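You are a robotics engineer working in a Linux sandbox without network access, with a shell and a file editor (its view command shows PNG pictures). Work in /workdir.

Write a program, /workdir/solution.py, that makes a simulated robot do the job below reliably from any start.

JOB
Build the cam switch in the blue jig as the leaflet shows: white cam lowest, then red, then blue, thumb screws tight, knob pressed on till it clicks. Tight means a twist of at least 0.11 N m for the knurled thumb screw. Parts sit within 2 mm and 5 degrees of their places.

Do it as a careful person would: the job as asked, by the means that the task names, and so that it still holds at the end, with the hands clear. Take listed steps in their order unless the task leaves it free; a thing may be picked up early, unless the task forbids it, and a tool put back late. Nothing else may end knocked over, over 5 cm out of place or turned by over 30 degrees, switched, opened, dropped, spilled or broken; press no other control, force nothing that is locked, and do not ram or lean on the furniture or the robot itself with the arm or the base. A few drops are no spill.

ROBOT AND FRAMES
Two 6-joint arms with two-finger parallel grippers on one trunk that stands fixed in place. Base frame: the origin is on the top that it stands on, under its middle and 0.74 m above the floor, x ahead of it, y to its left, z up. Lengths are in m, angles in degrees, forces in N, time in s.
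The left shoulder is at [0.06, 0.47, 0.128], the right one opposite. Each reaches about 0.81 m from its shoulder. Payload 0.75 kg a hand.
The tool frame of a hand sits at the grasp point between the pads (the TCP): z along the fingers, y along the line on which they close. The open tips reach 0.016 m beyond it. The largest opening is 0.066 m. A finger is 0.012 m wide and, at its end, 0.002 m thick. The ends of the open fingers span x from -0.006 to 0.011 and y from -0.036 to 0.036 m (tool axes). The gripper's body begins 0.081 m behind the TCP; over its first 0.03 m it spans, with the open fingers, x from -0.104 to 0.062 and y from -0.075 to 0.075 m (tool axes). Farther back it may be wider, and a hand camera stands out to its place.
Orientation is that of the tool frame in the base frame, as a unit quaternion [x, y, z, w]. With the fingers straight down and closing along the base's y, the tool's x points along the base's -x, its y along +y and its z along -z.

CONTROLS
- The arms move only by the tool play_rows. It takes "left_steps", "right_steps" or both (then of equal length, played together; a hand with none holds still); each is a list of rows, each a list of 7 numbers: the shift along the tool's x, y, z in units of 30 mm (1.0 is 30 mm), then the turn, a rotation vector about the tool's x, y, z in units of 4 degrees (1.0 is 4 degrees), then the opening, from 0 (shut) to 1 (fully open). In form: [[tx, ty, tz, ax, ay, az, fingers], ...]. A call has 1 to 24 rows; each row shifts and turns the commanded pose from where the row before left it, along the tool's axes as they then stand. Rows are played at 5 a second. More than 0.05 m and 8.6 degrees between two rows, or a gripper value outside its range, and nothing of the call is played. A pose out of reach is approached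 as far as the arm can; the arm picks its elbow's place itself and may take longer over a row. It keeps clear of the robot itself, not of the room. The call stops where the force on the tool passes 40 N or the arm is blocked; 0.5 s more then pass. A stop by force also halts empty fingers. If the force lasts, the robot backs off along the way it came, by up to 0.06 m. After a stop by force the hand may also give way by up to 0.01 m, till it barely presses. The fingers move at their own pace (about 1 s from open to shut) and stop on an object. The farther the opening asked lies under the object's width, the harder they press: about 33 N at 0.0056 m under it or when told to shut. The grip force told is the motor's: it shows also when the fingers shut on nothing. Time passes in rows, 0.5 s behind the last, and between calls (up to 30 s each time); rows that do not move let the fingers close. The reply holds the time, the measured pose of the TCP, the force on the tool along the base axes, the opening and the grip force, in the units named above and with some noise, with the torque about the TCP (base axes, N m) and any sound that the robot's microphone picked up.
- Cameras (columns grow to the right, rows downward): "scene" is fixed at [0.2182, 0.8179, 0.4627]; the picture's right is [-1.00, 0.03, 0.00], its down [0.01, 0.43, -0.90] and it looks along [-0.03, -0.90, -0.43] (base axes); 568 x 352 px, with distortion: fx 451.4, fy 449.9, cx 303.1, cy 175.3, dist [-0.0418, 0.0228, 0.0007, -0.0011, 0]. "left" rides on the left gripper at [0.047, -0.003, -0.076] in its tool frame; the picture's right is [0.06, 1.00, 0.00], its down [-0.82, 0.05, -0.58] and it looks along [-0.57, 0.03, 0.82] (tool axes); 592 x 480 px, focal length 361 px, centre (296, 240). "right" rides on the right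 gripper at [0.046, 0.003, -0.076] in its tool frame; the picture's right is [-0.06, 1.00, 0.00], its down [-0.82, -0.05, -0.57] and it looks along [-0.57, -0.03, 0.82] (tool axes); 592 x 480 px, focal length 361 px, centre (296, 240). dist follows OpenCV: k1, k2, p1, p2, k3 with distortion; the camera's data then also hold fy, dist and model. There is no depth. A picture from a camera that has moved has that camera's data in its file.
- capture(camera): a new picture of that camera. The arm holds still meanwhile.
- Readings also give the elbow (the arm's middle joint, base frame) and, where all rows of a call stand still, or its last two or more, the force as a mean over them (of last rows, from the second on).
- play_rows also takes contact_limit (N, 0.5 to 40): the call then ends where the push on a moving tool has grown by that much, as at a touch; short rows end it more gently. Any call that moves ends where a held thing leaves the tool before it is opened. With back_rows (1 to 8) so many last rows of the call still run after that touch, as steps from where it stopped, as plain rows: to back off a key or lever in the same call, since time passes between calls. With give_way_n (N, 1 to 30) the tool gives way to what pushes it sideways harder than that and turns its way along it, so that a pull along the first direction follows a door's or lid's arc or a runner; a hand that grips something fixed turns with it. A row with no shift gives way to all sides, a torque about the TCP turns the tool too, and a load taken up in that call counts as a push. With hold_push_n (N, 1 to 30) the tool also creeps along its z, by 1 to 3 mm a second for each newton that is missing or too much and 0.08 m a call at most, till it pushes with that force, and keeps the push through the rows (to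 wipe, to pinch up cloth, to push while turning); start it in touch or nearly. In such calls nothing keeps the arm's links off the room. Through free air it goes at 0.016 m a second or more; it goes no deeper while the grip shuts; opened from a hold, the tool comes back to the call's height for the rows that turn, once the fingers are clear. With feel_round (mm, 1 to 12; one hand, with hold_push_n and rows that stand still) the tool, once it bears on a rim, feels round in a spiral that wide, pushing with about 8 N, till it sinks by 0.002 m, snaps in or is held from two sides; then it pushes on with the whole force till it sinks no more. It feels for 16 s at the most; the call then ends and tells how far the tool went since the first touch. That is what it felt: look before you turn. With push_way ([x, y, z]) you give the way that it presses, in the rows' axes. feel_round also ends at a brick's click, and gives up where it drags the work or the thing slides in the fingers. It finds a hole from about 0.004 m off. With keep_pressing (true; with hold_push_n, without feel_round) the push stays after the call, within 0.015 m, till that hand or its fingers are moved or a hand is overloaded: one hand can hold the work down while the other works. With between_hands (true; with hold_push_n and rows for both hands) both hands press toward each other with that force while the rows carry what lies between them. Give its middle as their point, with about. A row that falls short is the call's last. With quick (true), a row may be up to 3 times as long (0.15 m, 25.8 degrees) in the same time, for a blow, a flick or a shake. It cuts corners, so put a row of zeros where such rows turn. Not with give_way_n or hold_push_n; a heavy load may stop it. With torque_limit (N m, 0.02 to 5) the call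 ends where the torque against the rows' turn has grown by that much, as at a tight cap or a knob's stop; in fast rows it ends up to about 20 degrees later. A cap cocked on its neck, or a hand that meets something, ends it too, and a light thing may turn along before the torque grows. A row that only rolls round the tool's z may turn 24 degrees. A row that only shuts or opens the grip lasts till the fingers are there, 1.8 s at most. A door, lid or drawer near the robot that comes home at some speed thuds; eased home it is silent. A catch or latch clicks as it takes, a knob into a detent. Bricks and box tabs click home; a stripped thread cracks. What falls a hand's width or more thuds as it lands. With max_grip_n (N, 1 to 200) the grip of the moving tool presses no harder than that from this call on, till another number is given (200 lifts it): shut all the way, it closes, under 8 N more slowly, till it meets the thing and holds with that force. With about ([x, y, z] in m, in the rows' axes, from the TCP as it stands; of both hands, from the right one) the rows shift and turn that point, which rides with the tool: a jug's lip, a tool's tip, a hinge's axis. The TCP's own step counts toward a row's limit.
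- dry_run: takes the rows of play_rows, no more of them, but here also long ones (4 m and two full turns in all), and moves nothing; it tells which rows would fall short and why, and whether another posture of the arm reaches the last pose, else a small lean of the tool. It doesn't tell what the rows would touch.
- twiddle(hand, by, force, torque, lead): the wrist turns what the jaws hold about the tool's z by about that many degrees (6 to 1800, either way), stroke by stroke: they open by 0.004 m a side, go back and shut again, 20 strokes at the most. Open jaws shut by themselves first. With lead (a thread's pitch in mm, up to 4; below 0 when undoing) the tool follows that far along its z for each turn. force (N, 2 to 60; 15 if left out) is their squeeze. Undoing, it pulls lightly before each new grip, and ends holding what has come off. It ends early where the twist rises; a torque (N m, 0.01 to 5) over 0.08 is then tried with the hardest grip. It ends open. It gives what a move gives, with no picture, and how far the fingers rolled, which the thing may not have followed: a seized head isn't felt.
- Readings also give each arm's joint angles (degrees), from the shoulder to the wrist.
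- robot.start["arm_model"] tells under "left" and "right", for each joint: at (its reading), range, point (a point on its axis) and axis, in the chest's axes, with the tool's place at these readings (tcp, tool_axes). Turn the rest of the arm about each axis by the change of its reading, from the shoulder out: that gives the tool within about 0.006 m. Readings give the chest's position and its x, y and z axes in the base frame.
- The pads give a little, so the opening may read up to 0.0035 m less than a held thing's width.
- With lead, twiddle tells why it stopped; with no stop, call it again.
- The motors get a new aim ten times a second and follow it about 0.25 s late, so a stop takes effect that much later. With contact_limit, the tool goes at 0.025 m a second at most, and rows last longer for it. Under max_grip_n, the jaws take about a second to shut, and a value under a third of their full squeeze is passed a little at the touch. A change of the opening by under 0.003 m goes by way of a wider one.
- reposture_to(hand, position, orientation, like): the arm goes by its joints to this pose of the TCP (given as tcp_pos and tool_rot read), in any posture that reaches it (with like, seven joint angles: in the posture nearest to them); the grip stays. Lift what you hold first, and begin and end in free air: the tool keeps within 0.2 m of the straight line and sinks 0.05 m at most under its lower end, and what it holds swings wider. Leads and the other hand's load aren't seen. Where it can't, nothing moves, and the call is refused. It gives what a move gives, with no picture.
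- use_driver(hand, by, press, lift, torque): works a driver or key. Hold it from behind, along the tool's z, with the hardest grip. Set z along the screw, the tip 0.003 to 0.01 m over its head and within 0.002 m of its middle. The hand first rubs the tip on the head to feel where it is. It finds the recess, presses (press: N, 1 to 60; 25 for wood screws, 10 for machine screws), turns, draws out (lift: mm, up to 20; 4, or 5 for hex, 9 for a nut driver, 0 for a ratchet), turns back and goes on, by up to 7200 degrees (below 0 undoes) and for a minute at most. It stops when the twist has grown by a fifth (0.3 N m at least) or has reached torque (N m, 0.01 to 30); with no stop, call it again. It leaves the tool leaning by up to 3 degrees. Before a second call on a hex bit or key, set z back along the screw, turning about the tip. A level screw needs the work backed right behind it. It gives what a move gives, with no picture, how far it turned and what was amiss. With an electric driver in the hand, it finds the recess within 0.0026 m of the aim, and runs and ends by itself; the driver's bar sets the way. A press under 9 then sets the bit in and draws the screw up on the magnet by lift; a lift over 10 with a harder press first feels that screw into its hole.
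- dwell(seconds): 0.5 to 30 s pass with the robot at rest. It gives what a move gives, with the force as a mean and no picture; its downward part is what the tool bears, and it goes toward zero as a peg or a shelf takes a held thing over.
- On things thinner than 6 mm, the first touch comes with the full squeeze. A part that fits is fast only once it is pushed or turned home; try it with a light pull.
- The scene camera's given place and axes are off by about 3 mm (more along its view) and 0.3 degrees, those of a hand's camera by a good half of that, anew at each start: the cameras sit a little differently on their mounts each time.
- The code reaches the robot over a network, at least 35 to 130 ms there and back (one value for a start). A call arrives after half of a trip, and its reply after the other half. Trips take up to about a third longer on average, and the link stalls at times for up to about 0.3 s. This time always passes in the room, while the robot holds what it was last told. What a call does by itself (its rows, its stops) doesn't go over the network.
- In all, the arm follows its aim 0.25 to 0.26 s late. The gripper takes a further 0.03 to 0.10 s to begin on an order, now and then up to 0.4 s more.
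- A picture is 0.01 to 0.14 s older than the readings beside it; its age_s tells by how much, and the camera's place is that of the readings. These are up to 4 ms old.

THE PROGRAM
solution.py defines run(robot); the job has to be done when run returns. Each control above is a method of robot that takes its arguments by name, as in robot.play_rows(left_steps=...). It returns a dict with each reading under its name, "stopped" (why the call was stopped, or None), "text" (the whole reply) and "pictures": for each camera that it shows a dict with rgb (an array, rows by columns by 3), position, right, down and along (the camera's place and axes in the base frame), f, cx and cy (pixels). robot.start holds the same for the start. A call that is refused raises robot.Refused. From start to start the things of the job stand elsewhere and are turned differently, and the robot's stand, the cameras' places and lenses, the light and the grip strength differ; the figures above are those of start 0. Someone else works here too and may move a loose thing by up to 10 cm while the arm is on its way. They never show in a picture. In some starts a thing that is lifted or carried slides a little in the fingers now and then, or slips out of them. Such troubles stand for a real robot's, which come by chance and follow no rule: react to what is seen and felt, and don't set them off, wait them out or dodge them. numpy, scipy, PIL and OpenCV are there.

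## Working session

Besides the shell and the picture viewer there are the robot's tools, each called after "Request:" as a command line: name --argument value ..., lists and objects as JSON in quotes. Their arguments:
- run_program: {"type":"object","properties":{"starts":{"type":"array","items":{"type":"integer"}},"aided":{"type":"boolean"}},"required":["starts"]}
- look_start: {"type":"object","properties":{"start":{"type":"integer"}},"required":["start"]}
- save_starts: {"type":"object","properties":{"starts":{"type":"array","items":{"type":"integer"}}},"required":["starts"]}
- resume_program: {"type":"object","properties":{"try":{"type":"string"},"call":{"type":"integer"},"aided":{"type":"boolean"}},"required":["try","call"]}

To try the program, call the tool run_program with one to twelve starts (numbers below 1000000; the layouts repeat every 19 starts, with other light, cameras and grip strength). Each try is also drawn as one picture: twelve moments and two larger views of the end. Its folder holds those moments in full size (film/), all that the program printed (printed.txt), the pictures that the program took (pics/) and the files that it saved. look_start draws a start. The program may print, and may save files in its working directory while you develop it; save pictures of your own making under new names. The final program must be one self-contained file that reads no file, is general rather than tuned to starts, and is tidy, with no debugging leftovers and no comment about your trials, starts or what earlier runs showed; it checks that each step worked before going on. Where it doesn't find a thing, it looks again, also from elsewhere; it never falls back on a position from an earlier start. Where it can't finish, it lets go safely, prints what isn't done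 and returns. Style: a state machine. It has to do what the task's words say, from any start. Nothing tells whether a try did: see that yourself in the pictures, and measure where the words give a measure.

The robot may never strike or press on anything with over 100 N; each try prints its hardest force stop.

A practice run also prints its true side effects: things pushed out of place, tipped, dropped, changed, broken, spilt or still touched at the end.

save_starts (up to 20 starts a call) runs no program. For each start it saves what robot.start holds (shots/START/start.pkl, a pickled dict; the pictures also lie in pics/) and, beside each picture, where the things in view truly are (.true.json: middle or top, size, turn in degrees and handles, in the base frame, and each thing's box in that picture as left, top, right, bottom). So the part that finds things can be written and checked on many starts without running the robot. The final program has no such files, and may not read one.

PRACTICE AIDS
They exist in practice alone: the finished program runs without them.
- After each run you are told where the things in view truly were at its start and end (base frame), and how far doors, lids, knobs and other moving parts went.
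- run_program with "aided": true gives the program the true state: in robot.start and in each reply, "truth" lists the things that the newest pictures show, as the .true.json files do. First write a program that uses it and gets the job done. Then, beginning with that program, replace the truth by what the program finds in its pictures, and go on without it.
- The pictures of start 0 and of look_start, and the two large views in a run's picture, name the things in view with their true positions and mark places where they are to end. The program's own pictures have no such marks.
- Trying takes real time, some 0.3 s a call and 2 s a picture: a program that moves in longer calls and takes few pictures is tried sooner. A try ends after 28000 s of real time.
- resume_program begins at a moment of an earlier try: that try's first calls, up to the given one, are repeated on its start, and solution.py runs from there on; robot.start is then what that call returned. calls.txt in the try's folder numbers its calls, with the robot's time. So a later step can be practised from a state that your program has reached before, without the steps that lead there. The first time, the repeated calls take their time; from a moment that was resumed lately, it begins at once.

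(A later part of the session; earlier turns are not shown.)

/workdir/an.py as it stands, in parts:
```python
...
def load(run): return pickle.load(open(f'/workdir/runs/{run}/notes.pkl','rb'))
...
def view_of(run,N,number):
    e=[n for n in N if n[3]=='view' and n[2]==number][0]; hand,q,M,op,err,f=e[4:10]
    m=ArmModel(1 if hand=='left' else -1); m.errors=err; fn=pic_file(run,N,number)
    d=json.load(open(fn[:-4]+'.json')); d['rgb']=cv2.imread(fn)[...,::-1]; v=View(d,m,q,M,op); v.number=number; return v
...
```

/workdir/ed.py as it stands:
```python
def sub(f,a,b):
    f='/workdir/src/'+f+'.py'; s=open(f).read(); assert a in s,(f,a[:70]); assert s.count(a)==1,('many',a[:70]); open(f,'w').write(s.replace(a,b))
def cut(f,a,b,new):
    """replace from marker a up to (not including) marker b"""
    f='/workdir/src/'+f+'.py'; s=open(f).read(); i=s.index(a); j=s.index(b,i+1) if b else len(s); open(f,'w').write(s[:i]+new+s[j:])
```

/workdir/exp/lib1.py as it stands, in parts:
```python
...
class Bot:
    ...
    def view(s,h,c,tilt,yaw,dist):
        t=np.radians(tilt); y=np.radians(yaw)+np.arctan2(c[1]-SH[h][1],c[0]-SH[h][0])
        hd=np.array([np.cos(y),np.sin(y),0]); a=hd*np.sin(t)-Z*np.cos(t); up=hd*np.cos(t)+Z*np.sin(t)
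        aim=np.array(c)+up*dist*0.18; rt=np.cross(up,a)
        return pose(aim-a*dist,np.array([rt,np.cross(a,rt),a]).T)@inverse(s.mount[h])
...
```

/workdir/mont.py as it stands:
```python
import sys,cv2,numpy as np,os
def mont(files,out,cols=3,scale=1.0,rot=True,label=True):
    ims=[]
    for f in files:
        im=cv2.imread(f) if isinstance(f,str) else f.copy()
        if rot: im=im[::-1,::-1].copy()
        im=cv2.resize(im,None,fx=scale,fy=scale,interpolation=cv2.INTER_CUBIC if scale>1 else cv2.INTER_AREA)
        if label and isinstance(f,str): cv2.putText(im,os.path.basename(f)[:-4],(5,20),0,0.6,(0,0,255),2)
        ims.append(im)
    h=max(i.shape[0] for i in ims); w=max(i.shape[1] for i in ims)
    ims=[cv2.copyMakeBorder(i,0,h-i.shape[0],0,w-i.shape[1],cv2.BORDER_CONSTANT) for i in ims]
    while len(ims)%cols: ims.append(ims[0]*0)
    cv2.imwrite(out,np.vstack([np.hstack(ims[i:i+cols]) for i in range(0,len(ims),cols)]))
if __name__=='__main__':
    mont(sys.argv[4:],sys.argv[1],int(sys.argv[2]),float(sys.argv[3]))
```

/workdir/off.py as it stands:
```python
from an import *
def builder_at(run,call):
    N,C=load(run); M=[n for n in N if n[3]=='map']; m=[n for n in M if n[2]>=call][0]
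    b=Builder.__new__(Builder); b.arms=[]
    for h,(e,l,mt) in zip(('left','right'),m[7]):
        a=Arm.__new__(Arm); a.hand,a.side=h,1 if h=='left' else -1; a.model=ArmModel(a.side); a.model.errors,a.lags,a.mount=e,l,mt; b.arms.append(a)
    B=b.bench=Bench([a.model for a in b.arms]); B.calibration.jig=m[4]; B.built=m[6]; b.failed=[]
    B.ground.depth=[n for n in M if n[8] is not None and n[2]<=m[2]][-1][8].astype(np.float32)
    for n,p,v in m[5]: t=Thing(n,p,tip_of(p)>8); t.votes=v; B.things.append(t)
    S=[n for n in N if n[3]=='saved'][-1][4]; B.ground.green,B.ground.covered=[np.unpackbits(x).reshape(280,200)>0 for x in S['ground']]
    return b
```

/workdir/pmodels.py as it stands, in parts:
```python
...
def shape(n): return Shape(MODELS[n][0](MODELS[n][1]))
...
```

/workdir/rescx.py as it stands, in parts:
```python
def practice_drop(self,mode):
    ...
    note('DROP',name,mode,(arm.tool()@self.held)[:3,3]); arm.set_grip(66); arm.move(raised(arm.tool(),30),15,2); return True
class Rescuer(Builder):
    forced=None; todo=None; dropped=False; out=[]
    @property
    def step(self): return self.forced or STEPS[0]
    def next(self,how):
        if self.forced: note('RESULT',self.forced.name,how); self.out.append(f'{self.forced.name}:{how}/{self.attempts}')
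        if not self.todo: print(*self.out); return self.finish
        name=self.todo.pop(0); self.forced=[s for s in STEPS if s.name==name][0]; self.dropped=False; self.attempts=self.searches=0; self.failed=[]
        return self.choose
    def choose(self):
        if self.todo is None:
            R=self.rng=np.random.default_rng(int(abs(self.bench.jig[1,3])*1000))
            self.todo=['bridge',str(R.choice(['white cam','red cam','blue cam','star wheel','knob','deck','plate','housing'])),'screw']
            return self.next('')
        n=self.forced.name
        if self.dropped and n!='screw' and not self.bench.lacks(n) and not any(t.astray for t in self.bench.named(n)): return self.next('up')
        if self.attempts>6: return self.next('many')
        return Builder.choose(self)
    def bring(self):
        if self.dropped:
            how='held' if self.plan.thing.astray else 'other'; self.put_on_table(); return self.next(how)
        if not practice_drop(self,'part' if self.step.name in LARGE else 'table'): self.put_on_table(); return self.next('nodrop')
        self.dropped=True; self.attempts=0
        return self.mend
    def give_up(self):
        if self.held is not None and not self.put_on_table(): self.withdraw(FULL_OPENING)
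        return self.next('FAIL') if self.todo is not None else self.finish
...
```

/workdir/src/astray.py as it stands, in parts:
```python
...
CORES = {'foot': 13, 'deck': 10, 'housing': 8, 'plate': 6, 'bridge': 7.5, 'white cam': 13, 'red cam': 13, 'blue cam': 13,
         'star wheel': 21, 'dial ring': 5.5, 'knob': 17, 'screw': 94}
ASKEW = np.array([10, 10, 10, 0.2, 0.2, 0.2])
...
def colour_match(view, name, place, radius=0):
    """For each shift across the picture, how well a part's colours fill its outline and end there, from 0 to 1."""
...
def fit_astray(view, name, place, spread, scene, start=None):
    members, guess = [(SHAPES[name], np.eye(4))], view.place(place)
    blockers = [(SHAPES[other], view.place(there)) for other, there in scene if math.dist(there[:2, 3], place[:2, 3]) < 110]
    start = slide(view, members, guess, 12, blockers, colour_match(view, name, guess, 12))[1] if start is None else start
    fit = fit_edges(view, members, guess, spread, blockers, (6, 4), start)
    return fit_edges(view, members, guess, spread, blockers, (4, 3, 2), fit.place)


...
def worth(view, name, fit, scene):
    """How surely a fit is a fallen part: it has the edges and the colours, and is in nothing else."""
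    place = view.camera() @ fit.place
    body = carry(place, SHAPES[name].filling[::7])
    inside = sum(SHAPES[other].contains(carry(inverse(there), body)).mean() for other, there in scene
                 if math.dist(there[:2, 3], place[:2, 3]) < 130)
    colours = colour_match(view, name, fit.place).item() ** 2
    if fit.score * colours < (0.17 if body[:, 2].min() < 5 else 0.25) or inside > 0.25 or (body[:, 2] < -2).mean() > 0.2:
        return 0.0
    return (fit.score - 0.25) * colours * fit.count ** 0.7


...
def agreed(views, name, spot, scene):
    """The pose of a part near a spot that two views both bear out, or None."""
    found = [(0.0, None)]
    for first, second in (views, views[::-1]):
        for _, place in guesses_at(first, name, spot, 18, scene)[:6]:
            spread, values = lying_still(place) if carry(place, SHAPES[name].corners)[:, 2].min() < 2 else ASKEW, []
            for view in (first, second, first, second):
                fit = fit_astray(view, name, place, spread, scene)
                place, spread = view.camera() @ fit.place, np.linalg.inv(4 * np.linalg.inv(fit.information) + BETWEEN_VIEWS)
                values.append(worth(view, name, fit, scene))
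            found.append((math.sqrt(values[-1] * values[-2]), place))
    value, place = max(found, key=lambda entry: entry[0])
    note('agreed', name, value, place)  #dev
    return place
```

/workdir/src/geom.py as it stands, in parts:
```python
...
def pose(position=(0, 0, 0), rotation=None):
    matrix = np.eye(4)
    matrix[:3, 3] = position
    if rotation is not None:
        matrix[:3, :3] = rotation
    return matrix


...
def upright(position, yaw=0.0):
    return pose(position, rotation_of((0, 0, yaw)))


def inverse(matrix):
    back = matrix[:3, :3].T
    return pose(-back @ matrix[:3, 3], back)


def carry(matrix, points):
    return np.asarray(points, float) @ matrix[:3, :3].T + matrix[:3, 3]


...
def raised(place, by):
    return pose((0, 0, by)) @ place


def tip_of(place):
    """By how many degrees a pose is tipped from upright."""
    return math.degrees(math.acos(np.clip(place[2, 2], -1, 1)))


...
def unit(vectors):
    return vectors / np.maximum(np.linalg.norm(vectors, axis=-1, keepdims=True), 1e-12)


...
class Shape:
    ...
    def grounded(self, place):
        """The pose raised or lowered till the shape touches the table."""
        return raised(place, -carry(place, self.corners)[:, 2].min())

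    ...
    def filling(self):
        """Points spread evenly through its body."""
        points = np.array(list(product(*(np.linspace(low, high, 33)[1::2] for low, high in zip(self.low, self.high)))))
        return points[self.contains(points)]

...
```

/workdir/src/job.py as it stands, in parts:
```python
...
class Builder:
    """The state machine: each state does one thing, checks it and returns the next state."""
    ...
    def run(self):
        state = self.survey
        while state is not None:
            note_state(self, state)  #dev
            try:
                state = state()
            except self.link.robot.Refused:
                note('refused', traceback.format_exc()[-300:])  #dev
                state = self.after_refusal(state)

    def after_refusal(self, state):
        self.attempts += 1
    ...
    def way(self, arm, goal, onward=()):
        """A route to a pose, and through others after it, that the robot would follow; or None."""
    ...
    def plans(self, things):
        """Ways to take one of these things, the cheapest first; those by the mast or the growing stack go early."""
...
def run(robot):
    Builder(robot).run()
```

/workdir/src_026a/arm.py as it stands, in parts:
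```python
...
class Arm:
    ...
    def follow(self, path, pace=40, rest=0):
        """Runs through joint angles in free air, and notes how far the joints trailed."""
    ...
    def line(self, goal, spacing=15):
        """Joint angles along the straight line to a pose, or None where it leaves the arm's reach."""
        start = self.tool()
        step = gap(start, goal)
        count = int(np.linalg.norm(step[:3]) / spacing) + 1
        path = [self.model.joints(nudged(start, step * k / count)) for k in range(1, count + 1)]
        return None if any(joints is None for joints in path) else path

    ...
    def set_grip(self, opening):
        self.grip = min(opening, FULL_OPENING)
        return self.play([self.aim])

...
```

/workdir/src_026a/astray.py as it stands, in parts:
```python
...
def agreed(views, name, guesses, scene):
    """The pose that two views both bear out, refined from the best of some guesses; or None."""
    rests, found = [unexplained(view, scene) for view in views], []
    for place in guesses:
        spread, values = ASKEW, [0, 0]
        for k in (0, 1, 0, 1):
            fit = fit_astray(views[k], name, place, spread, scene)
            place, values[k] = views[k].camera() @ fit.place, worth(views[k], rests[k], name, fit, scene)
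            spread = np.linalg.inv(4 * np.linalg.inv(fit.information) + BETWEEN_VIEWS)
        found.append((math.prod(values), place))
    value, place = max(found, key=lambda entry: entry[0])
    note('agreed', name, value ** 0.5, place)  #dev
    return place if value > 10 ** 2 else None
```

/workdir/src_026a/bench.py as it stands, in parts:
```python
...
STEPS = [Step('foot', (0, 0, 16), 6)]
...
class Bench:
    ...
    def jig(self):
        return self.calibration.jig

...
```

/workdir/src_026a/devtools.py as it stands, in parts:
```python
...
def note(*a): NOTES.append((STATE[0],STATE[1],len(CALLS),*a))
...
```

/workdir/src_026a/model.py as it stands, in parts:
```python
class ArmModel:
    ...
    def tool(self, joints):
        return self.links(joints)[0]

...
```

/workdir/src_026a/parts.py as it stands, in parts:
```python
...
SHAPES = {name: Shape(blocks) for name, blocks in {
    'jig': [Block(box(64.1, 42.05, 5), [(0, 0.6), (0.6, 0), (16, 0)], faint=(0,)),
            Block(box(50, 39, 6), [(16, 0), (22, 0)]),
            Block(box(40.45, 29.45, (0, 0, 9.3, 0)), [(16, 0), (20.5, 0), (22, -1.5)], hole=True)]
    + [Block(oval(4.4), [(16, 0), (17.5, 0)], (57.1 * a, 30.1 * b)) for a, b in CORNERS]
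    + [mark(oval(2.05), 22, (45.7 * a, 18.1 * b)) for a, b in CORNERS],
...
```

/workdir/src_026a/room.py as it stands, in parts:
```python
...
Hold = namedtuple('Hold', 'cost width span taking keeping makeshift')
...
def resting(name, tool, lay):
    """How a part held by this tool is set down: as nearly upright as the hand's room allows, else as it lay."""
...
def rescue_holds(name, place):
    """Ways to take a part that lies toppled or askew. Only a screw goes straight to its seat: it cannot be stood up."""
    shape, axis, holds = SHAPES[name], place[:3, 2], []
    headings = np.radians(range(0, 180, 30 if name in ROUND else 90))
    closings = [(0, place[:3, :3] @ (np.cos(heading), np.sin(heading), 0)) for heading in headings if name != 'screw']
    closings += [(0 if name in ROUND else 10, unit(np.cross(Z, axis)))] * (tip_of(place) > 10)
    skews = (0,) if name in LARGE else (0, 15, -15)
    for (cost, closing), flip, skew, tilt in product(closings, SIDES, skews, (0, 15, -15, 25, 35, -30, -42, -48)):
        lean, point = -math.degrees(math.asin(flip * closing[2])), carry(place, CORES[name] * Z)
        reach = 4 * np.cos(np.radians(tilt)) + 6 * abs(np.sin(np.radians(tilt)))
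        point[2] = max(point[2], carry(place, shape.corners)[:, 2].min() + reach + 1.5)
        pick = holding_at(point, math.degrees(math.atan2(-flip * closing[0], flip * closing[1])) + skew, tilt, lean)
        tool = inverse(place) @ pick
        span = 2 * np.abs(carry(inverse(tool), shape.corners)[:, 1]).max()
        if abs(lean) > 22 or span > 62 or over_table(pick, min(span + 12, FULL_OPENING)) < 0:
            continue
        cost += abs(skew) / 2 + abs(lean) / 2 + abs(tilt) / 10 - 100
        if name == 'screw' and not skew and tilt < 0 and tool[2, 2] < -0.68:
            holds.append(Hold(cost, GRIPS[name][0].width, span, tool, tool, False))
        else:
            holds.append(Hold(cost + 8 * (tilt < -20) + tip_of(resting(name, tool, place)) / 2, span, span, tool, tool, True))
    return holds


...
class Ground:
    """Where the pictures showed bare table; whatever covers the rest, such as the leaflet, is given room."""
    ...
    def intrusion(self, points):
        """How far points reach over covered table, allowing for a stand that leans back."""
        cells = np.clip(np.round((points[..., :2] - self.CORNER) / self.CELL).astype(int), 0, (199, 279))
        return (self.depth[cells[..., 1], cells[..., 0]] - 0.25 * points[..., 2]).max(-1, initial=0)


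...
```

View /workdir/v/a.png

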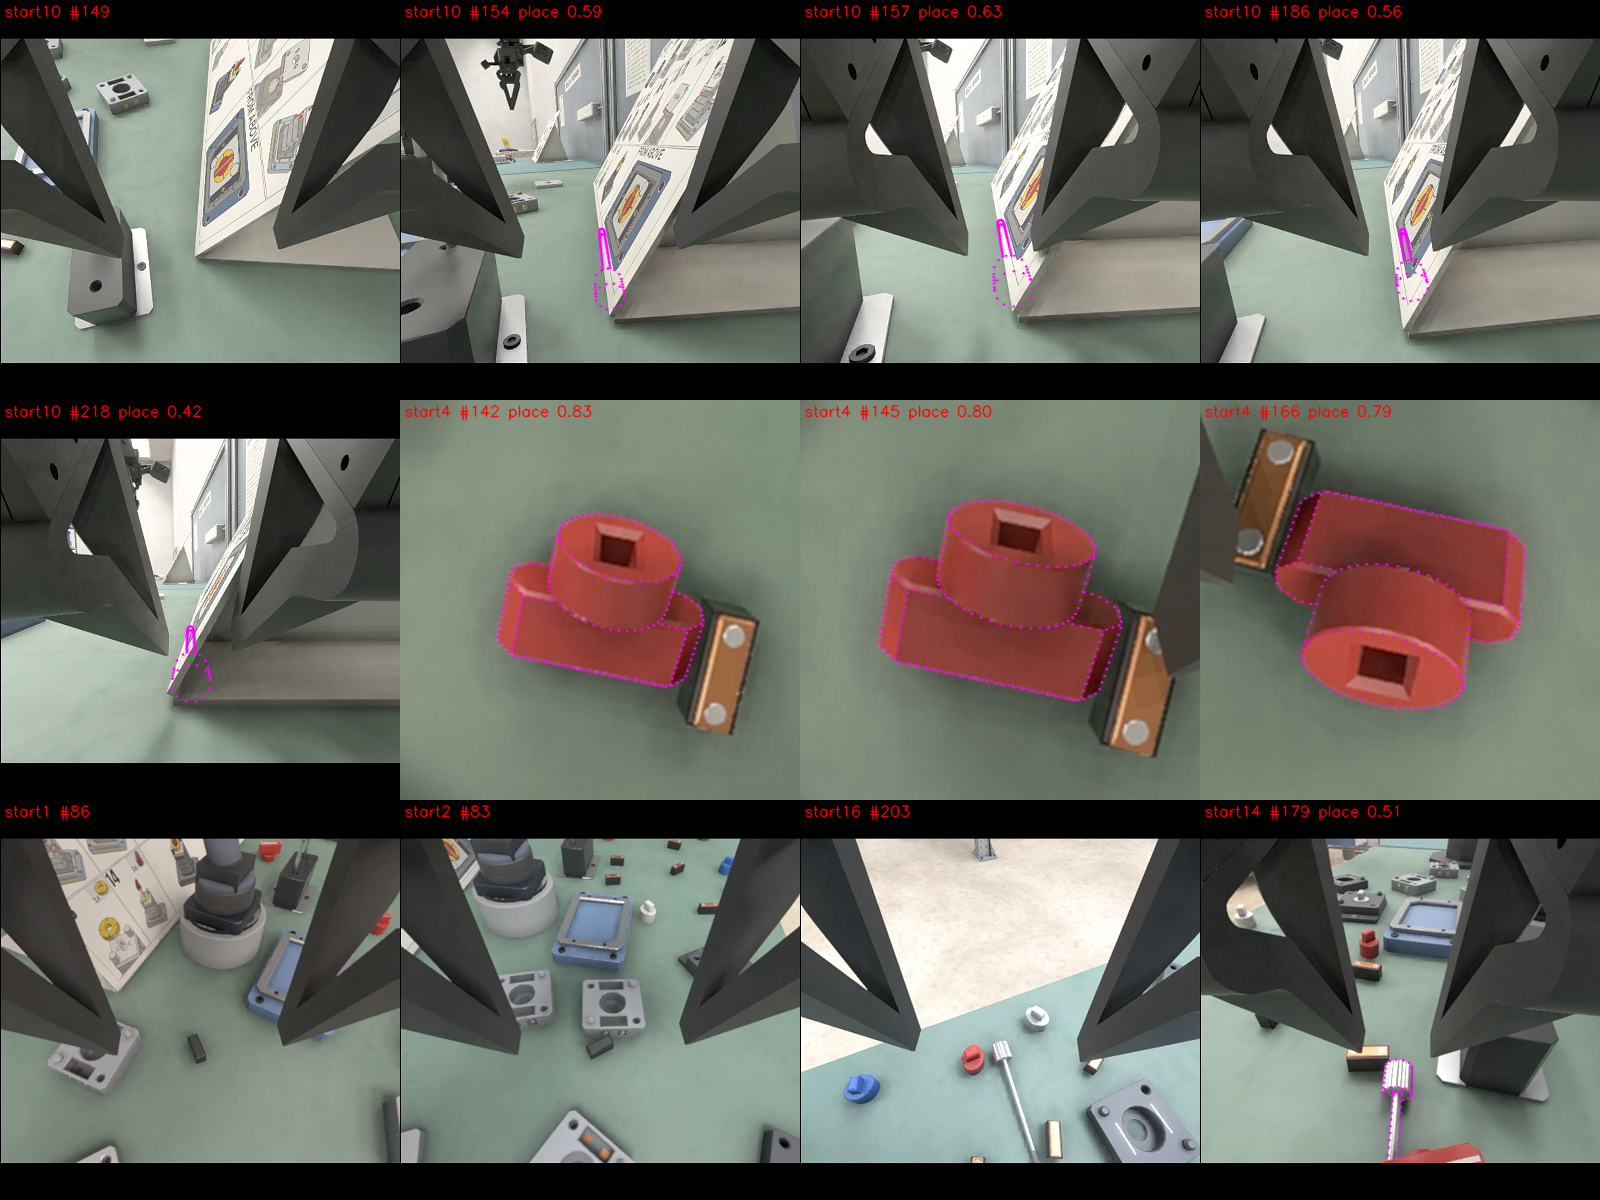

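```bash
cd /workdir && export OMP_NUM_THREADS=1 && cat > _b.py <<'E'
from an import *
for r in sorted(glob.glob('runs/026_start*/notes.pkl')):
    r=r.split('/')[1]; N,C=load(r); G=Ground(); V=[]; line=''
    for n in N:
        if n[3]=='map' and n[8] is not None: G.depth=n[8].astype(np.float32)
        if n[3]=='view': V.append(n[2])
        if n[3]=='agreed' and n[6] is not None:
            name,p=n[4],n[6]; o=[]
            for k in V[-2:]:
                v=view_of(r,N,k); f=fit_astray(v,name,p,np.array([1,1,1,.005,.005,.005]),[]); o.append(f'{f.score:.2f}x{colour_match(v,name,f.place).item()**2:.2f}')
            line+=f"\n  {name} {' '.join(o)} in{G.intrusion(carry(p,SHAPES[name].filling[::7])*(1,1,0)):.0f}" if name in('screw','bridge','star wheel') else ''
    print(r[9:],line.replace('\n  ',' | '))
E
python _b.py
```

```text
0  | bridge 0.75x0.68 0.82x0.30 in0 | screw 0.65x0.79 0.63x0.65 in0
1  | bridge 0.78x0.36 0.79x0.37 in0 | screw 0.57x0.81 0.72x0.79 in0
10  | screw 0.62x0.40 0.61x0.50 in0 | screw 0.66x0.37 0.58x0.44 in0 | screw 0.43x0.47 0.50x0.49 in10
11  | screw 0.80x0.79 0.75x0.85 in0 | screw 0.76x0.77 0.68x0.72 in0
12  | bridge 0.89x0.64 0.89x0.26 in0 | screw 0.71x0.41 0.76x0.70 in0 | screw 0.77x0.77 0.67x0.71 in0
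14  | screw 0.57x0.69 0.63x0.71 in0 | screw 0.56x0.84 0.60x0.81 in0
16  | bridge 0.79x0.61 0.90x0.31 in0 | screw 0.60x0.50 0.41x0.78 in0
2  | bridge 0.79x0.38 0.81x0.35 in0 | screw 0.64x0.74 0.70x0.84 in0 | screw 0.62x0.77 0.69x0.86 in0
3  | screw 0.63x0.72 0.59x0.78 in0
4 
5  | bridge 0.73x0.48 0.88x0.25 in0 | screw 0.64x0.84 0.48x0.85 in0 | screw 0.55x0.77 0.62x0.78 in0
7  | bridge 0.75x0.64 0.75x0.57 in0 | screw 0.40x0.55 0.51x0.56 in0 | screw 0.73x0.31 0.59x0.60 in0 | screw 0.60x0.75 0.76x0.82 in0 | screw 0.53x0.84 0.71x0.82 in0
```

```bash
cd /workdir && export OMP_NUM_THREADS=1 && python - <<'E'
from ed import *
sub('astray',"    return (fit.score - 0.25) * colours * fit.count ** 0.7","    return max(0.0, fit.score - 0.25) * colours * fit.count ** 0.7")
sub('astray',"""            found.append((math.sqrt(values[-1] * values[-2]), place))
""","""            if max(colour_match(view, name, view.place(place)).item() for view in views) > (0.57 if name in TWO_TONE else 0.74):
                found.append((values[-1] * values[-2], place))
""")
sub('astray',"note('agreed', name, value, place)","note('agreed', name, value ** 0.5, place)")
sub('astray',"ASKEW =","TWO_TONE = ('bridge', 'star wheel')\nASKEW =")
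sub('room',"""    shape, axis, holds = SHAPES[name], place[:3, 2], []
""","""    shape, axis, holds = SHAPES[name], place[:3, 2], []
    place = max(place, shape.grounded(place), key=lambda lifted: lifted[2, 3])
""")
sub('room',"""    skews = (0,)""","""    closings += [(15, unit(axis * (1, 1, 0)))] * (50 < tip_of(place) < 130)
    skews = (0,)""")
sub('room',"""            holds.append(Hold(cost + 8 * (tilt < -20) + tip_of(resting(name, tool, place)) / 2, span, span, tool, tool, True))
""","""            cost += 8 * (tilt < -20) + 20 * (name == 'screw') + tip_of(resting(name, tool, place)) / 2
            holds.append(Hold(cost, span, span, tool, tool, True))
""")
sub('job',"""            except self.link.robot.Refused:
                note('refused', traceback.format_exc()[-300:])  #dev
                state = self.after_refusal(state)

    def after_refusal(self, state):""","""            except (self.link.robot.Refused, ValueError, ArithmeticError, cv2.error):
                note('refused', traceback.format_exc()[-400:])  #dev
                state = self.after_failure(state)

    def after_failure(self, state):
        \"\"\"Where to go on when a call was refused or a picture could not be worked out.\"\"\"""")
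E
cat > _b.py <<'E'
from off import *
for r,c,name in [(5,85,'bridge'),(12,82,'bridge'),(1,86,'bridge'),(2,83,'bridge'),(0,82,'bridge'),(4,137,'knob'),(7,343,'screw'),(7,280,'screw')]:
    b=builder_at(f'026_start{r}',c); t=[t for t in b.bench.things if t.astray and t.name==name][0]
    Builder.step=property(lambda s:[x for x in STEPS if x.name==name][0])
    P=b.plans([t]); L=[]
    for p,_ in zip(P,range(3)): pk=t.pose@p.hold.taking; L.append(f'{p.cost:.0f} {p.arm.hand[0]} tilt{np.degrees(np.arcsin(pk[2,0])):.0f} w{p.hold.span:.0f} '+('seat' if p.seat is not None else f'{tip_of(resting(name,p.hold.taking,t.pose)):.0f}'))
    print(r,name,L)
E
python _b.py; python -c "import numpy as np; print(issubclass(np.linalg.LinAlgError,ValueError))"
```

```text
5 bridge ['13 l tilt35 w24 4', '14 l tilt25 w24 12', '18 l tilt15 w24 23']
12 bridge ['19 l tilt15 w24 25', '24 l tilt25 w24 15', '25 l tilt-48 w24 6']
1 bridge ['53 r tilt35 w10 89', '59 r tilt25 w10 100', '59 r tilt35 w16 89']
2 bridge ['143 r tilt-48 w10 88', '150 r tilt35 w10 87', '151 r tilt-42 w10 94']
0 bridge ['82 l tilt-15 w16 95', '78 l tilt0 w22 95', '79 r tilt-0 w22 95']
4 knob ['67 r tilt-42 w42 47', '68 r tilt-48 w42 43', '71 l tilt-48 w42 43']
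7 screw ['17 r tilt-42 w15 seat', '20 r tilt-42 w15 seat', '20 r tilt-48 w15 seat']
7 screw ['20 r tilt-42 w15 seat', '22 r tilt-42 w15 seat', '25 r tilt-48 w15 seat']
True
```

```bash
cd /workdir && export OMP_NUM_THREADS=1 && python - <<'E'
s=open('rescx.py').read(); s=s[:s.index('class Rescuer')]
s+='''class Full(Builder):
    todo=None
    def bring(self):
        if self.todo is None:
            R=self.rng=np.random.default_rng(int(abs(self.bench.jig[1,3])*1000))
            self.todo={int(R.choice([16,17])):str(R.choice(['table','way']))}
            self.todo.update([{},{},{11:'way'},{11:'table'},{19:'table'},{18:'way'},{12:'way'},{19:'way'}][R.integers(8)])
            print(self.todo)
        mode=self.todo.pop(len(self.bench.built),None); arm=self.plan.arm
        if mode=='table' and practice_drop(self,'table'): return self.mend
        if mode:
            path=self.way(arm,raised(self.bench.jig@self.plan.seat@inverse(self.held),self.step.mouth+22))
            if path:
                far=[k for k,j in enumerate(path) if math.dist(arm.model.tool(j)[:2,3],self.bench.jig[:2,3])>60]
                arm.follow(path[:max(far+[1])*3//4+1],40); note('DROP',self.step.name,'way',(arm.tool()@self.held)[:3,3]); arm.set_grip(30+self.plan.hold.width); return self.mend
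        return Builder.bring(self)
    def give_up(self):
        if len(self.bench.built) in (11,12) and self.held is None:
            print('skipped',self.step.name); self.bench.built.append((self.step.name,upright(self.step.seat))); self.attempts=self.searches=0; return self.choose
        return Builder.give_up(self)
def _run(robot): Full(robot).run()
'''
open('fullx.py','w').write(s)
E
python build.py 99 "$(cat fullx.py)"; cp -r src src_027
```

```text
2443 lines
```

Request:
run_program --starts '[19,22,28,29,31,33,37,39,40,43,45,51]' --aided true

```text
start 19: the program ran to its end; ended at 1568 s after 1198 calls; force stops 0; side effects: none; picture: runs/027_start19/film.png
truly, at the start (base frame, m): switch foot middle [0.183, -0.086, 0.014], turned 89.0 degrees; contact deck middle [0.175, -0.185, 0.012], turned 73.0 degrees; white cam middle [0.254, 0.0, 0.013], turned 81.0 degrees; contact bridge middle [0.204, -0.018, 0.007], turned 70.0 degrees; contact bridge middle [0.262, 0.074, 0.007], turned 55.0 degrees; contact deck middle [0.087, -0.296, 0.012], turned 94.0 degrees; red cam middle [0.303, 0.023, 0.013], turned 92.0 degrees; contact bridge middle [0.199, 0.116, 0.007], turned 118.0 degrees; contact bridge middle [0.186, 0.174, 0.007], turned 83.0 degrees; contact deck middle [0.001, -0.157, 0.012], turned 82.0 degrees; blue cam middle [0.313, 0.126, 0.013], turned -177.0 degrees; contact bridge middle [0.142, 0.166, 0.007], turned 109.0 degrees; contact bridge middle [0.153, 0.248, 0.007], turned 54.0 degrees; detent housing middle [0.296, -0.182, 0.01], turned 75.0 degrees; star wheel middle [0.295, 0.268, 0.02], turned 87.0 degrees; front plate middle [-0.022, -0.256, 0.007], turned 86.0 degrees
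truly, at the end (base frame, m): switch foot middle [0.11, -0.02, 0.03], turned 90.0 degrees; contact deck middle [0.11, -0.02, 0.063], turned 90.0 degrees; contact deck middle [0.11, -0.02, 0.045], turned 90.0 degrees; contact deck middle [0.11, -0.02, 0.081], turned 90.0 degrees; detent housing middle [0.111, -0.02, 0.097], turned 90.0 degrees; front plate middle [0.111, -0.02, 0.109], turned 90.0 degrees; dial ring middle [0.111, -0.019, 0.115], turned 91.0 degrees; knurled thumb screw middle [0.131, -0.041, 0.076], turned -114.0 degrees; knurled thumb screw middle [0.089, 0.001, 0.076], turned 60.0 degrees; bar knob middle [0.111, -0.02, 0.134], turned -90.0 degrees
{17: 'table'}
['finish', 20]

start 22: the program ran to its end; ended at 1909 s after 1259 calls; force stops 0; side effects: none; picture: runs/027_start22/film.png
truly, at the start (base frame, m): switch foot middle [0.048, 0.156, 0.014], turned -68.0 degrees; contact deck middle [0.15, 0.199, 0.012], turned -97.0 degrees; contact bridge middle [0.083, -0.118, 0.007], turned -61.0 degrees; contact bridge middle [0.259, -0.071, 0.007], turned -121.0 degrees; contact deck middle [0.127, 0.306, 0.012], turned -66.0 degrees; red cam middle [0.121, -0.033, 0.013], turned -97.0 degrees; contact bridge middle [0.169, -0.084, 0.007], turned -119.0 degrees; contact deck middle [0.251, 0.122, 0.012], turned -50.0 degrees; blue cam middle [-0.017, -0.13, 0.013], turned -36.0 degrees; contact bridge middle [0.197, -0.251, 0.007], turned -83.0 degrees; contact bridge middle [0.134, -0.17, 0.007], turned -88.0 degrees; detent housing middle [0.036, 0.286, 0.01], turned -73.0 degrees; star wheel middle [0.05, -0.28, 0.02], turned -54.0 degrees; dial ring middle [0.207, -0.31, 0.005], turned -79.0 degrees;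 knurled thumb screw middle [0.251, -0.121, 0.054], turned -90.0 degrees; knurled thumb screw middle [0.252, -0.169, 0.054], turned -90.0 degrees
truly, at the end (base frame, m): switch foot middle [0.19, 0.02, 0.03], turned -90.0 degrees; contact deck middle [0.19, 0.02, 0.063], turned -90.0 degrees; contact deck middle [0.19, 0.02, 0.045], turned -90.0 degrees; contact deck middle [0.19, 0.02, 0.081], turned -90.0 degrees; detent housing middle [0.19, 0.019, 0.097], turned -90.0 degrees; front plate middle [0.19, 0.019, 0.109], turned -90.0 degrees; dial ring middle [0.19, 0.019, 0.115], turned -90.0 degrees; knurled thumb screw middle [0.169, 0.041, 0.076], turned -57.0 degrees; bar knob middle [0.19, 0.019, 0.134], turned -90.0 degrees
{16: 'way', 11: 'way'}
['finish', 20]

start 28: the program ran to its end; ended at 1612 s after 1186 calls; force stops 0; side effects: none; picture: runs/027_start28/film.png
truly, at the start (base frame, m): switch foot middle [0.209, -0.023, 0.014], turned 108.0 degrees; contact deck middle [0.259, -0.117, 0.012], turned 86.0 degrees; white cam middle [0.291, 0.072, 0.013], turned 94.0 degrees; contact bridge middle [0.236, 0.079, 0.007], turned 61.0 degrees; contact deck middle [0.156, -0.328, 0.012], turned 82.0 degrees; red cam middle [0.198, 0.226, 0.013], turned 39.0 degrees; contact bridge middle [0.224, 0.173, 0.007], turned 74.0 degrees; contact bridge middle [0.266, 0.113, 0.007], turned 86.0 degrees; contact deck middle [0.129, -0.139, 0.012], turned 60.0 degrees; blue cam middle [0.28, 0.15, 0.013], turned 148.0 degrees; contact bridge middle [0.159, 0.128, 0.007], turned 68.0 degrees; contact bridge middle [0.123, 0.167, 0.007], turned 107.0 degrees; detent housing middle [0.259, -0.251, 0.01], turned 89.0 degrees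; star wheel middle [0.248, 0.277, 0.02], turned 79.0 degrees; front plate middle [0.005, -0.273, 0.007], turned 95.0 degrees; dial ring middle [0.155, 0.304, 0.005], turned 128.0 degrees
truly, at the end (base frame, m): switch foot middle [0.11, -0.02, 0.03], turned 90.0 degrees; contact deck middle [0.11, -0.02, 0.081], turned 89.0 degrees; contact deck middle [0.11, -0.02, 0.045], turned 90.0 degrees; contact deck middle [0.11, -0.02, 0.063], turned 90.0 degrees; detent housing middle [0.11, -0.02, 0.097], turned 89.0 degrees; front plate middle [0.11, -0.02, 0.109], turned 89.0 degrees; dial ring middle [0.11, -0.02, 0.115], turned 89.0 degrees; knurled thumb screw middle [0.131, -0.041, 0.076], turned -143.0 degrees; knurled thumb screw middle [0.089, 0.001, 0.076], turned 82.0 degrees; bar knob middle [0.11, -0.021, 0.134], turned 89.0 degrees
{17: 'way', 11: 'way'}
['finish', 20]

start 29: the program ran to its end; ended at 5471 s after 2023 calls; force stops 0; side effects: none; picture: runs/027_start29/film.png
truly, at the start (base frame, m): switch foot middle [0.038, 0.14, 0.014], turned -113.0 degrees; white cam middle [0.071, -0.041, 0.013], turned -39.0 degrees; contact bridge middle [0.205, -0.075, 0.007], turned -114.0 degrees; contact bridge middle [0.154, -0.101, 0.007], turned -110.0 degrees; contact deck middle [0.135, 0.293, 0.012], turned -85.0 degrees; red cam middle [0.16, -0.162, 0.013], turned -143.0 degrees; contact bridge middle [0.119, -0.047, 0.007], turned -56.0 degrees; contact bridge middle [0.032, -0.086, 0.007], turned -85.0 degrees; contact deck middle [0.269, 0.119, 0.012], turned -70.0 degrees; blue cam middle [0.022, -0.187, 0.013], turned -53.0 degrees; contact bridge middle [0.078, -0.236, 0.007], turned -81.0 degrees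; contact bridge middle [0.103, -0.152, 0.007], turned -66.0 degrees; detent housing middle [0.037, 0.28, 0.01], turned -102.0 degrees; star wheel middle [-0.014, -0.267, 0.02], turned -67.0 degrees; front plate middle [0.343, 0.31, 0.007], turned -90.0 degrees; dial ring middle [0.202, -0.274, 0.005], turned -83.0 degrees
truly, at the end (base frame, m): switch foot middle [0.19, 0.02, 0.03], turned -90.0 degrees; contact deck middle [0.191, 0.019, 0.063], turned -90.0 degrees; contact deck middle [0.191, 0.02, 0.045], turned -90.0 degrees; contact deck middle [0.191, 0.019, 0.081], turned -90.0 degrees; detent housing middle [0.191, 0.019, 0.097], turned -90.0 degrees; star wheel middle [0.192, 0.02, 0.11], turned -90.0 degrees; front plate middle [0.192, 0.019, 0.109], turned 89.0 degrees; dial ring middle [0.202, -0.274, 0.005], turned -83.0 degrees; knurled thumb screw middle [0.159, 0.035, 0.076], turned -144.0 degrees; knurled thumb screw middle [0.211, -0.001, 0.076], turned 30.0 degrees; bar knob middle [0.282, -0.271, 0.014], turned -80.0 degrees
{17: 'table', 11: 'table'}
Not done: screw, dial ring, knob
['finish', 17]

start 31: the program ran to its end; ended at 1964 s after 1290 calls; force stops 0; side effects: none; picture: runs/027_start31/film.png
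truly, at the start (base frame, m): switch foot middle [0.001, 0.162, 0.014], turned -79.0 degrees; contact deck middle [0.145, 0.166, 0.012], turned -96.0 degrees; white cam middle [0.012, -0.105, 0.013], turned -63.0 degrees; contact bridge middle [0.128, -0.008, 0.007], turned -115.0 degrees; contact bridge middle [0.255, -0.017, 0.007], turned -87.0 degrees; contact deck middle [0.175, 0.3, 0.012], turned -51.0 degrees; red cam middle [0.131, -0.131, 0.013], turned -91.0 degrees; contact bridge middle [0.106, -0.076, 0.007], turned -87.0 degrees; contact bridge middle [0.176, -0.128, 0.007], turned -78.0 degrees; contact deck middle [0.271, 0.073, 0.012], turned -72.0 degrees; blue cam middle [0.078, -0.161, 0.013], turned -47.0 degrees; contact bridge middle [0.146, -0.27, 0.007], turned -87.0 degrees; contact bridge middle [0.146, -0.192, 0.007], turned -64.0 degrees; detent housing middle [0.016, 0.272, 0.01], turned -76.0 degrees; star wheel middle [-0.006, -0.282, 0.02], turned -72.0 degrees; front plate middle [0.27, 0.317, 0.007], turned -115.0 degrees
truly, at the end (base frame, m): switch foot middle [0.19, 0.02, 0.03], turned -90.0 degrees; contact deck middle [0.189, 0.02, 0.063], turned -91.0 degrees; contact deck middle [0.189, 0.02, 0.045], turned -90.0 degrees; contact deck middle [0.189, 0.02, 0.081], turned 89.0 degrees; detent housing middle [0.189, 0.02, 0.097], turned -90.0 degrees; front plate middle [0.189, 0.02, 0.109], turned 90.0 degrees; dial ring middle [0.188, 0.019, 0.115], turned 90.0 degrees; knurled thumb screw middle [0.169, 0.041, 0.076], turned -46.0 degrees; knurled thumb screw middle [0.211, -0.001, 0.076], turned -76.0 degrees; bar knob middle [0.189, 0.019, 0.134], turned -90.0 degrees; leaflet middle [0.447, 0.158, 0.133],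 turned -86.0 degrees
{17: 'table', 11: 'table'}
['finish', 20]

start 33: the program ran to its end; ended at 1509 s after 865 calls; force stops 0; side effects: none; picture: runs/027_start33/film.png
truly, at the start (base frame, m): switch foot middle [0.209, -0.057, 0.014], turned 95.0 degrees; contact deck middle [0.158, -0.182, 0.012], turned 59.0 degrees; white cam middle [0.326, 0.026, 0.013], turned 120.0 degrees; contact bridge middle [0.21, 0.101, 0.007], turned 109.0 degrees; contact bridge middle [0.268, 0.018, 0.007], turned 120.0 degrees; contact deck middle [0.117, -0.307, 0.012], turned 95.0 degrees; red cam middle [0.163, 0.052, 0.013], turned 60.0 degrees; contact bridge middle [0.218, 0.032, 0.007], turned 82.0 degrees; contact bridge middle [0.072, 0.07, 0.007], turned 110.0 degrees; contact deck middle [0.04, -0.146, 0.012], turned 124.0 degrees; blue cam middle [0.217, 0.236, 0.013], turned 131.0 degrees; contact bridge middle [0.151, 0.094, 0.007], turned 87.0 degrees; contact bridge middle [0.121, 0.183, 0.007], turned 104.0 degrees; detent housing middle [0.274, -0.161, 0.01], turned 57.0 degrees; star wheel middle [0.162, 0.353, 0.02], turned 83.0 degrees; front plate middle [0.031, -0.286, 0.007], turned 68.0 degrees
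truly, at the end (base frame, m): switch foot middle [0.11, -0.02, 0.03], turned 90.0 degrees; contact deck middle [0.111, -0.02, 0.063], turned 90.0 degrees; contact deck middle [0.11, -0.02, 0.045], turned 90.0 degrees; dial ring middle [0.234, 0.306, 0.005], turned 129.0 degrees; knurled thumb screw middle [0.031, 0.073, 0.006], turned 107.0 degrees; bar knob middle [0.082, 0.237, 0.014], turned 113.0 degrees
{16: 'way'}
Not done: screw, dial ring, knob
['finish', 17]

start 37: the program ran to its end; ended at 2933 s after 2323 calls; force stops 0; side effects: none; picture: runs/027_start37/film.png
truly, at the start (base frame, m): switch foot middle [0.106, 0.004, 0.014], turned -71.0 degrees; contact deck middle [0.059, 0.114, 0.012], turned -96.0 degrees; white cam middle [-0.007, -0.151, 0.013], turned -82.0 degrees; contact bridge middle [0.015, -0.07, 0.007], turned -75.0 degrees; contact bridge middle [0.12, -0.072, 0.007], turned -119.0 degrees; contact deck middle [0.153, 0.136, 0.012], turned -71.0 degrees; red cam middle [0.092, -0.196, 0.013], turned -134.0 degrees; contact bridge middle [0.142, -0.136, 0.007], turned -110.0 degrees; contact bridge middle [0.209, -0.108, 0.007], turned -65.0 degrees; contact deck middle [0.236, 0.16, 0.012], turned -88.0 degrees; blue cam middle [-0.023, -0.276, 0.013], turned -15.0 degrees; contact bridge middle [0.033, -0.161, 0.007], turned -54.0 degrees; contact bridge middle [0.193, -0.278, 0.007], turned -80.0 degrees; detent housing middle [0.158, 0.248, 0.01], turned -90.0 degrees; star wheel middle [-0.012, -0.332, 0.02], turned -47.0 degrees; front plate middle [0.281, 0.274, 0.007], turned -117.0 degrees
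truly, at the end (base frame, m): switch foot middle [0.19, -0.03, 0.03], turned -90.0 degrees; contact deck middle [0.19, -0.029, 0.045], turned -90.0 degrees; contact deck middle [0.19, -0.029, 0.081], turned -90.0 degrees; contact deck middle [0.19, -0.029, 0.063], turned -90.0 degrees; detent housing middle [0.189, -0.029, 0.097], turned -90.0 degrees; star wheel middle [0.189, -0.029, 0.11], turned -91.0 degrees; front plate middle [0.189, -0.029, 0.109], turned -91.0 degrees; dial ring middle [0.189, -0.029, 0.115], turned -90.0 degrees; knurled thumb screw middle [0.169, -0.009, 0.076], turned 89.0 degrees; knurled thumb screw middle [0.211, -0.051, 0.076], turned -104.0 degrees; bar knob middle [0.189, -0.029, 0.134], turned -91.0 degrees; leaflet middle [0.465, -0.097, 0.133], turned -105.0 degrees
{17: 'table', 11: 'table'}
['finish', 20]

start 39: the program ran to its end; ended at 1690 s after 1242 calls; force stops 0; side effects: none; picture: runs/027_start39/film.png
truly, at the start (base frame, m): switch foot middle [0.254, -0.042, 0.014], turned 83.0 degrees; contact deck middle [0.239, -0.136, 0.012], turned 100.0 degrees; white cam middle [0.308, 0.056, 0.013], turned 78.0 degrees; contact bridge middle [0.168, 0.012, 0.007], turned 122.0 degrees; contact bridge middle [0.213, 0.03, 0.007], turned 92.0 degrees; contact deck middle [0.166, -0.295, 0.012], turned 101.0 degrees; red cam middle [0.175, 0.119, 0.013], turned 27.0 degrees; contact bridge middle [0.229, 0.165, 0.007], turned 72.0 degrees; contact bridge middle [0.174, 0.07, 0.007], turned 101.0 degrees; contact deck middle [-0.029, -0.194, 0.012], turned 96.0 degrees; blue cam middle [0.247, 0.246, 0.013], turned 166.0 degrees; contact bridge middle [0.183, 0.251, 0.007], turned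 91.0 degrees; contact bridge middle [0.165, 0.215, 0.007], turned 111.0 degrees; detent housing middle [0.28, -0.235, 0.01], turned 88.0 degrees; star wheel middle [0.303, 0.3, 0.02], turned 76.0 degrees; front plate middle [0.038, -0.285, 0.007], turned 54.0 degrees
truly, at the end (base frame, m): switch foot middle [0.11, -0.02, 0.03], turned 90.0 degrees; contact deck middle [0.11, -0.02, 0.081], turned 90.0 degrees; contact deck middle [0.11, -0.02, 0.045], turned 90.0 degrees; contact deck middle [0.11, -0.02, 0.063], turned 90.0 degrees; detent housing middle [0.111, -0.02, 0.097], turned 90.0 degrees; front plate middle [0.111, -0.02, 0.109], turned 90.0 degrees; dial ring middle [0.111, -0.02, 0.115], turned 89.0 degrees; knurled thumb screw middle [0.131, -0.041, 0.076], turned -34.0 degrees; knurled thumb screw middle [0.089, 0.001, 0.076], turned 82.0 degrees; bar knob middle [0.111, -0.02, 0.134], turned -91.0 degrees
{17: 'table'}
['finish', 20]

start 40: the program ran to its end; ended at 1528 s after 1147 calls; force stops 0; side effects: none; picture: runs/027_start40/film.png
truly, at the start (base frame, m): switch foot middle [0.262, -0.069, 0.014], turned 126.0 degrees; contact deck middle [0.148, -0.14, 0.012], turned 101.0 degrees; white cam middle [0.174, 0.021, 0.013], turned 133.0 degrees; contact bridge middle [0.256, 0.048, 0.007], turned 101.0 degrees; contact bridge middle [0.115, 0.1, 0.007], turned 104.0 degrees; contact deck middle [0.144, -0.28, 0.012], turned 62.0 degrees; red cam middle [0.297, 0.102, 0.013], turned 60.0 degrees; contact bridge middle [0.216, 0.152, 0.007], turned 138.0 degrees; contact bridge middle [0.113, 0.162, 0.007], turned 93.0 degrees; contact deck middle [0.057, -0.146, 0.012], turned 110.0 degrees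; blue cam middle [0.295, 0.17, 0.013], turned 144.0 degrees; contact bridge middle [0.21, 0.241, 0.007], turned 69.0 degrees; contact bridge middle [0.151, 0.221, 0.007], turned 101.0 degrees; detent housing middle [0.3, -0.263, 0.01], turned 72.0 degrees; star wheel middle [0.267, 0.296, 0.02], turned 135.0 degrees; front plate middle [0.008, -0.31, 0.007], turned 116.0 degrees
truly, at the end (base frame, m): switch foot middle [0.11, -0.02, 0.03], turned 90.0 degrees; contact deck middle [0.11, -0.02, 0.063], turned 90.0 degrees; contact deck middle [0.11, -0.02, 0.045], turned 90.0 degrees; contact deck middle [0.11, -0.02, 0.081], turned 90.0 degrees; detent housing middle [0.11, -0.019, 0.097], turned 90.0 degrees; front plate middle [0.11, -0.019, 0.109], turned 90.0 degrees; dial ring middle [0.11, -0.019, 0.115], turned 89.0 degrees; knurled thumb screw middle [0.131, -0.041, 0.076], turned 69.0 degrees; knurled thumb screw middle [0.089, 0.001, 0.076], turned 126.0 degrees; bar knob middle [0.11, -0.018, 0.134], turned 90.0 degrees
{16: 'table'}
['finish', 20]

start 43: the program ran to its end; ended at 1732 s after 1304 calls; force stops 0; side effects: none; picture: runs/027_start43/film.png
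truly, at the start (base frame, m): switch foot middle [0.116, 0.0, 0.014], turned -94.0 degrees; contact deck middle [0.062, 0.118, 0.012], turned -87.0 degrees; white cam middle [0.061, -0.071, 0.013], turned -82.0 degrees; contact bridge middle [0.056, -0.138, 0.007], turned -49.0 degrees; contact bridge middle [0.189, -0.114, 0.007], turned -70.0 degrees; contact deck middle [0.156, 0.223, 0.012], turned -97.0 degrees; red cam middle [0.01, -0.101, 0.013], turned -125.0 degrees; contact bridge middle [0.149, -0.179, 0.007], turned -105.0 degrees; contact bridge middle [0.134, -0.096, 0.007], turned -88.0 degrees; contact deck middle [0.215, 0.067, 0.012], turned -90.0 degrees; blue cam middle [-0.012, -0.198, 0.013], turned 12.0 degrees; contact bridge middle [0.081, -0.199, 0.007], turned -81.0 degrees; contact bridge middle [0.178, -0.217, 0.007], turned -75.0 degrees; detent housing middle [0.061, 0.276, 0.01], turned -117.0 degrees; star wheel middle [0.064, -0.315, 0.02], turned -101.0 degrees; front plate middle [0.263, 0.286, 0.007], turned -123.0 degrees
truly, at the end (base frame, m): switch foot middle [0.19, -0.03, 0.03], turned -91.0 degrees; contact deck middle [0.19, -0.029, 0.081], turned -91.0 degrees; contact deck middle [0.19, -0.029, 0.063], turned -91.0 degrees; contact deck middle [0.19, -0.03, 0.045], turned -91.0 degrees; detent housing middle [0.19, -0.029, 0.097], turned -91.0 degrees; front plate middle [0.19, -0.029, 0.109], turned -91.0 degrees; dial ring middle [0.19, -0.03, 0.115], turned 89.0 degrees; knurled thumb screw middle [0.169, -0.009, 0.076], turned -31.0 degrees; knurled thumb screw middle [0.211, -0.051, 0.076], turned -105.0 degrees; bar knob middle [0.19, -0.029, 0.134], turned 89.0 degrees
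{17: 'way', 19: 'table'}
['finish', 20]

start 45: the program ran to its end; ended at 1455 s after 1181 calls; force stops 0; side effects: none; picture: runs/027_start45/film.png
truly, at the start (base frame, m): switch foot middle [0.291, -0.092, 0.014], turned 106.0 degrees; contact deck middle [0.156, -0.167, 0.012], turned 117.0 degrees; white cam middle [0.306, 0.078, 0.013], turned 130.0 degrees; contact bridge middle [0.124, 0.069, 0.007], turned 94.0 degrees; contact bridge middle [0.189, 0.012, 0.007], turned 115.0 degrees; contact deck middle [0.17, -0.27, 0.012], turned 90.0 degrees; red cam middle [0.306, 0.124, 0.013], turned 68.0 degrees; contact bridge middle [0.159, 0.118, 0.007], turned 95.0 degrees; contact bridge middle [0.189, 0.173, 0.007], turned 82.0 degrees; contact deck middle [0.041, -0.201, 0.012], turned 60.0 degrees; blue cam middle [0.179, 0.225, 0.013], turned -169.0 degrees; contact bridge middle [0.226, 0.251, 0.007], turned 86.0 degrees; contact bridge middle [0.234, 0.09, 0.007], turned 94.0 degrees; detent housing middle [0.283, -0.229, 0.01], turned 122.0 degrees; star wheel middle [0.284, 0.292, 0.02], turned 89.0 degrees; front plate middle [0.048, -0.342, 0.007], turned 100.0 degrees
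truly, at the end (base frame, m): switch foot middle [0.11, -0.02, 0.03], turned 90.0 degrees; contact deck middle [0.11, -0.02, 0.081], turned 91.0 degrees; contact deck middle [0.11, -0.02, 0.045], turned 90.0 degrees; contact deck middle [0.11, -0.02, 0.063], turned 91.0 degrees; detent housing middle [0.11, -0.02, 0.097], turned 91.0 degrees; front plate middle [0.11, -0.02, 0.109], turned 90.0 degrees; dial ring middle [0.11, -0.02, 0.115], turned 90.0 degrees; knurled thumb screw middle [0.131, -0.041, 0.076], turned 55.0 degrees; knurled thumb screw middle [0.089, 0.001, 0.076], turned -96.0 degrees; bar knob middle [0.11, -0.02, 0.134], turned -90.0 degrees
{16: 'table'}
['finish', 20]

start 51: the program ran to its end; ended at 2593 s after 1345 calls; force stops 27, the hardest at 63 N; side effects: none; picture: runs/027_start51/film.png
truly, at the start (base frame, m): switch foot middle [0.066, 0.11, 0.014], turned -77.0 degrees; contact deck middle [0.04, 0.208, 0.012], turned -93.0 degrees; white cam middle [0.136, 0.076, 0.013], turned -93.0 degrees; contact bridge middle [-0.015, 0.084, 0.007], turned -90.0 degrees; contact bridge middle [0.213, -0.003, 0.007], turned -77.0 degrees; contact deck middle [0.142, 0.357, 0.012], turned -104.0 degrees; red cam middle [0.037, -0.095, 0.013], turned -103.0 degrees; contact bridge middle [0.162, -0.004, 0.007], turned -70.0 degrees; contact bridge middle [0.095, -0.022, 0.007], turned -76.0 degrees; contact deck middle [0.225, 0.191, 0.012], turned -105.0 degrees; blue cam middle [0.11, -0.075, 0.013], turned 12.0 degrees; contact bridge middle [0.159, -0.047, 0.007], turned -80.0 degrees; contact bridge middle [0.099, -0.169, 0.007], turned -98.0 degrees; detent housing middle [-0.001, 0.337, 0.01],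 turned -101.0 degrees; star wheel middle [0.022, -0.22, 0.02], turned -42.0 degrees; front plate middle [0.239, 0.374, 0.007], turned -116.0 degrees
truly, at the end (base frame, m): switch foot middle [0.19, 0.07, 0.03], turned -90.0 degrees; contact deck middle [0.19, 0.07, 0.046], turned -90.0 degrees; contact deck middle [0.19, 0.07, 0.081], turned 90.0 degrees; contact deck middle [0.19, 0.07, 0.063], turned -90.0 degrees; detent housing middle [0.189, 0.07, 0.097], turned -90.0 degrees; star wheel middle [0.19, 0.07, 0.11], turned -93.0 degrees; front plate middle [0.189, 0.07, 0.109], turned 90.0 degrees; dial ring middle [0.167, -0.219, 0.005], turned -59.0 degrees; knurled thumb screw middle [0.211, 0.049, 0.077], turned -19.0 degrees; knurled thumb screw middle [0.238, 0.007, 0.005], turned 178.0 degrees; bar knob middle [0.234, -0.178, 0.014], turned -77.0 degrees; leaflet middle [0.405, 0.198, 0.133], turned -97.0 degrees
{17: 'way', 11: 'table'}
Not done: screw, dial ring, knob
['finish', 17]
```

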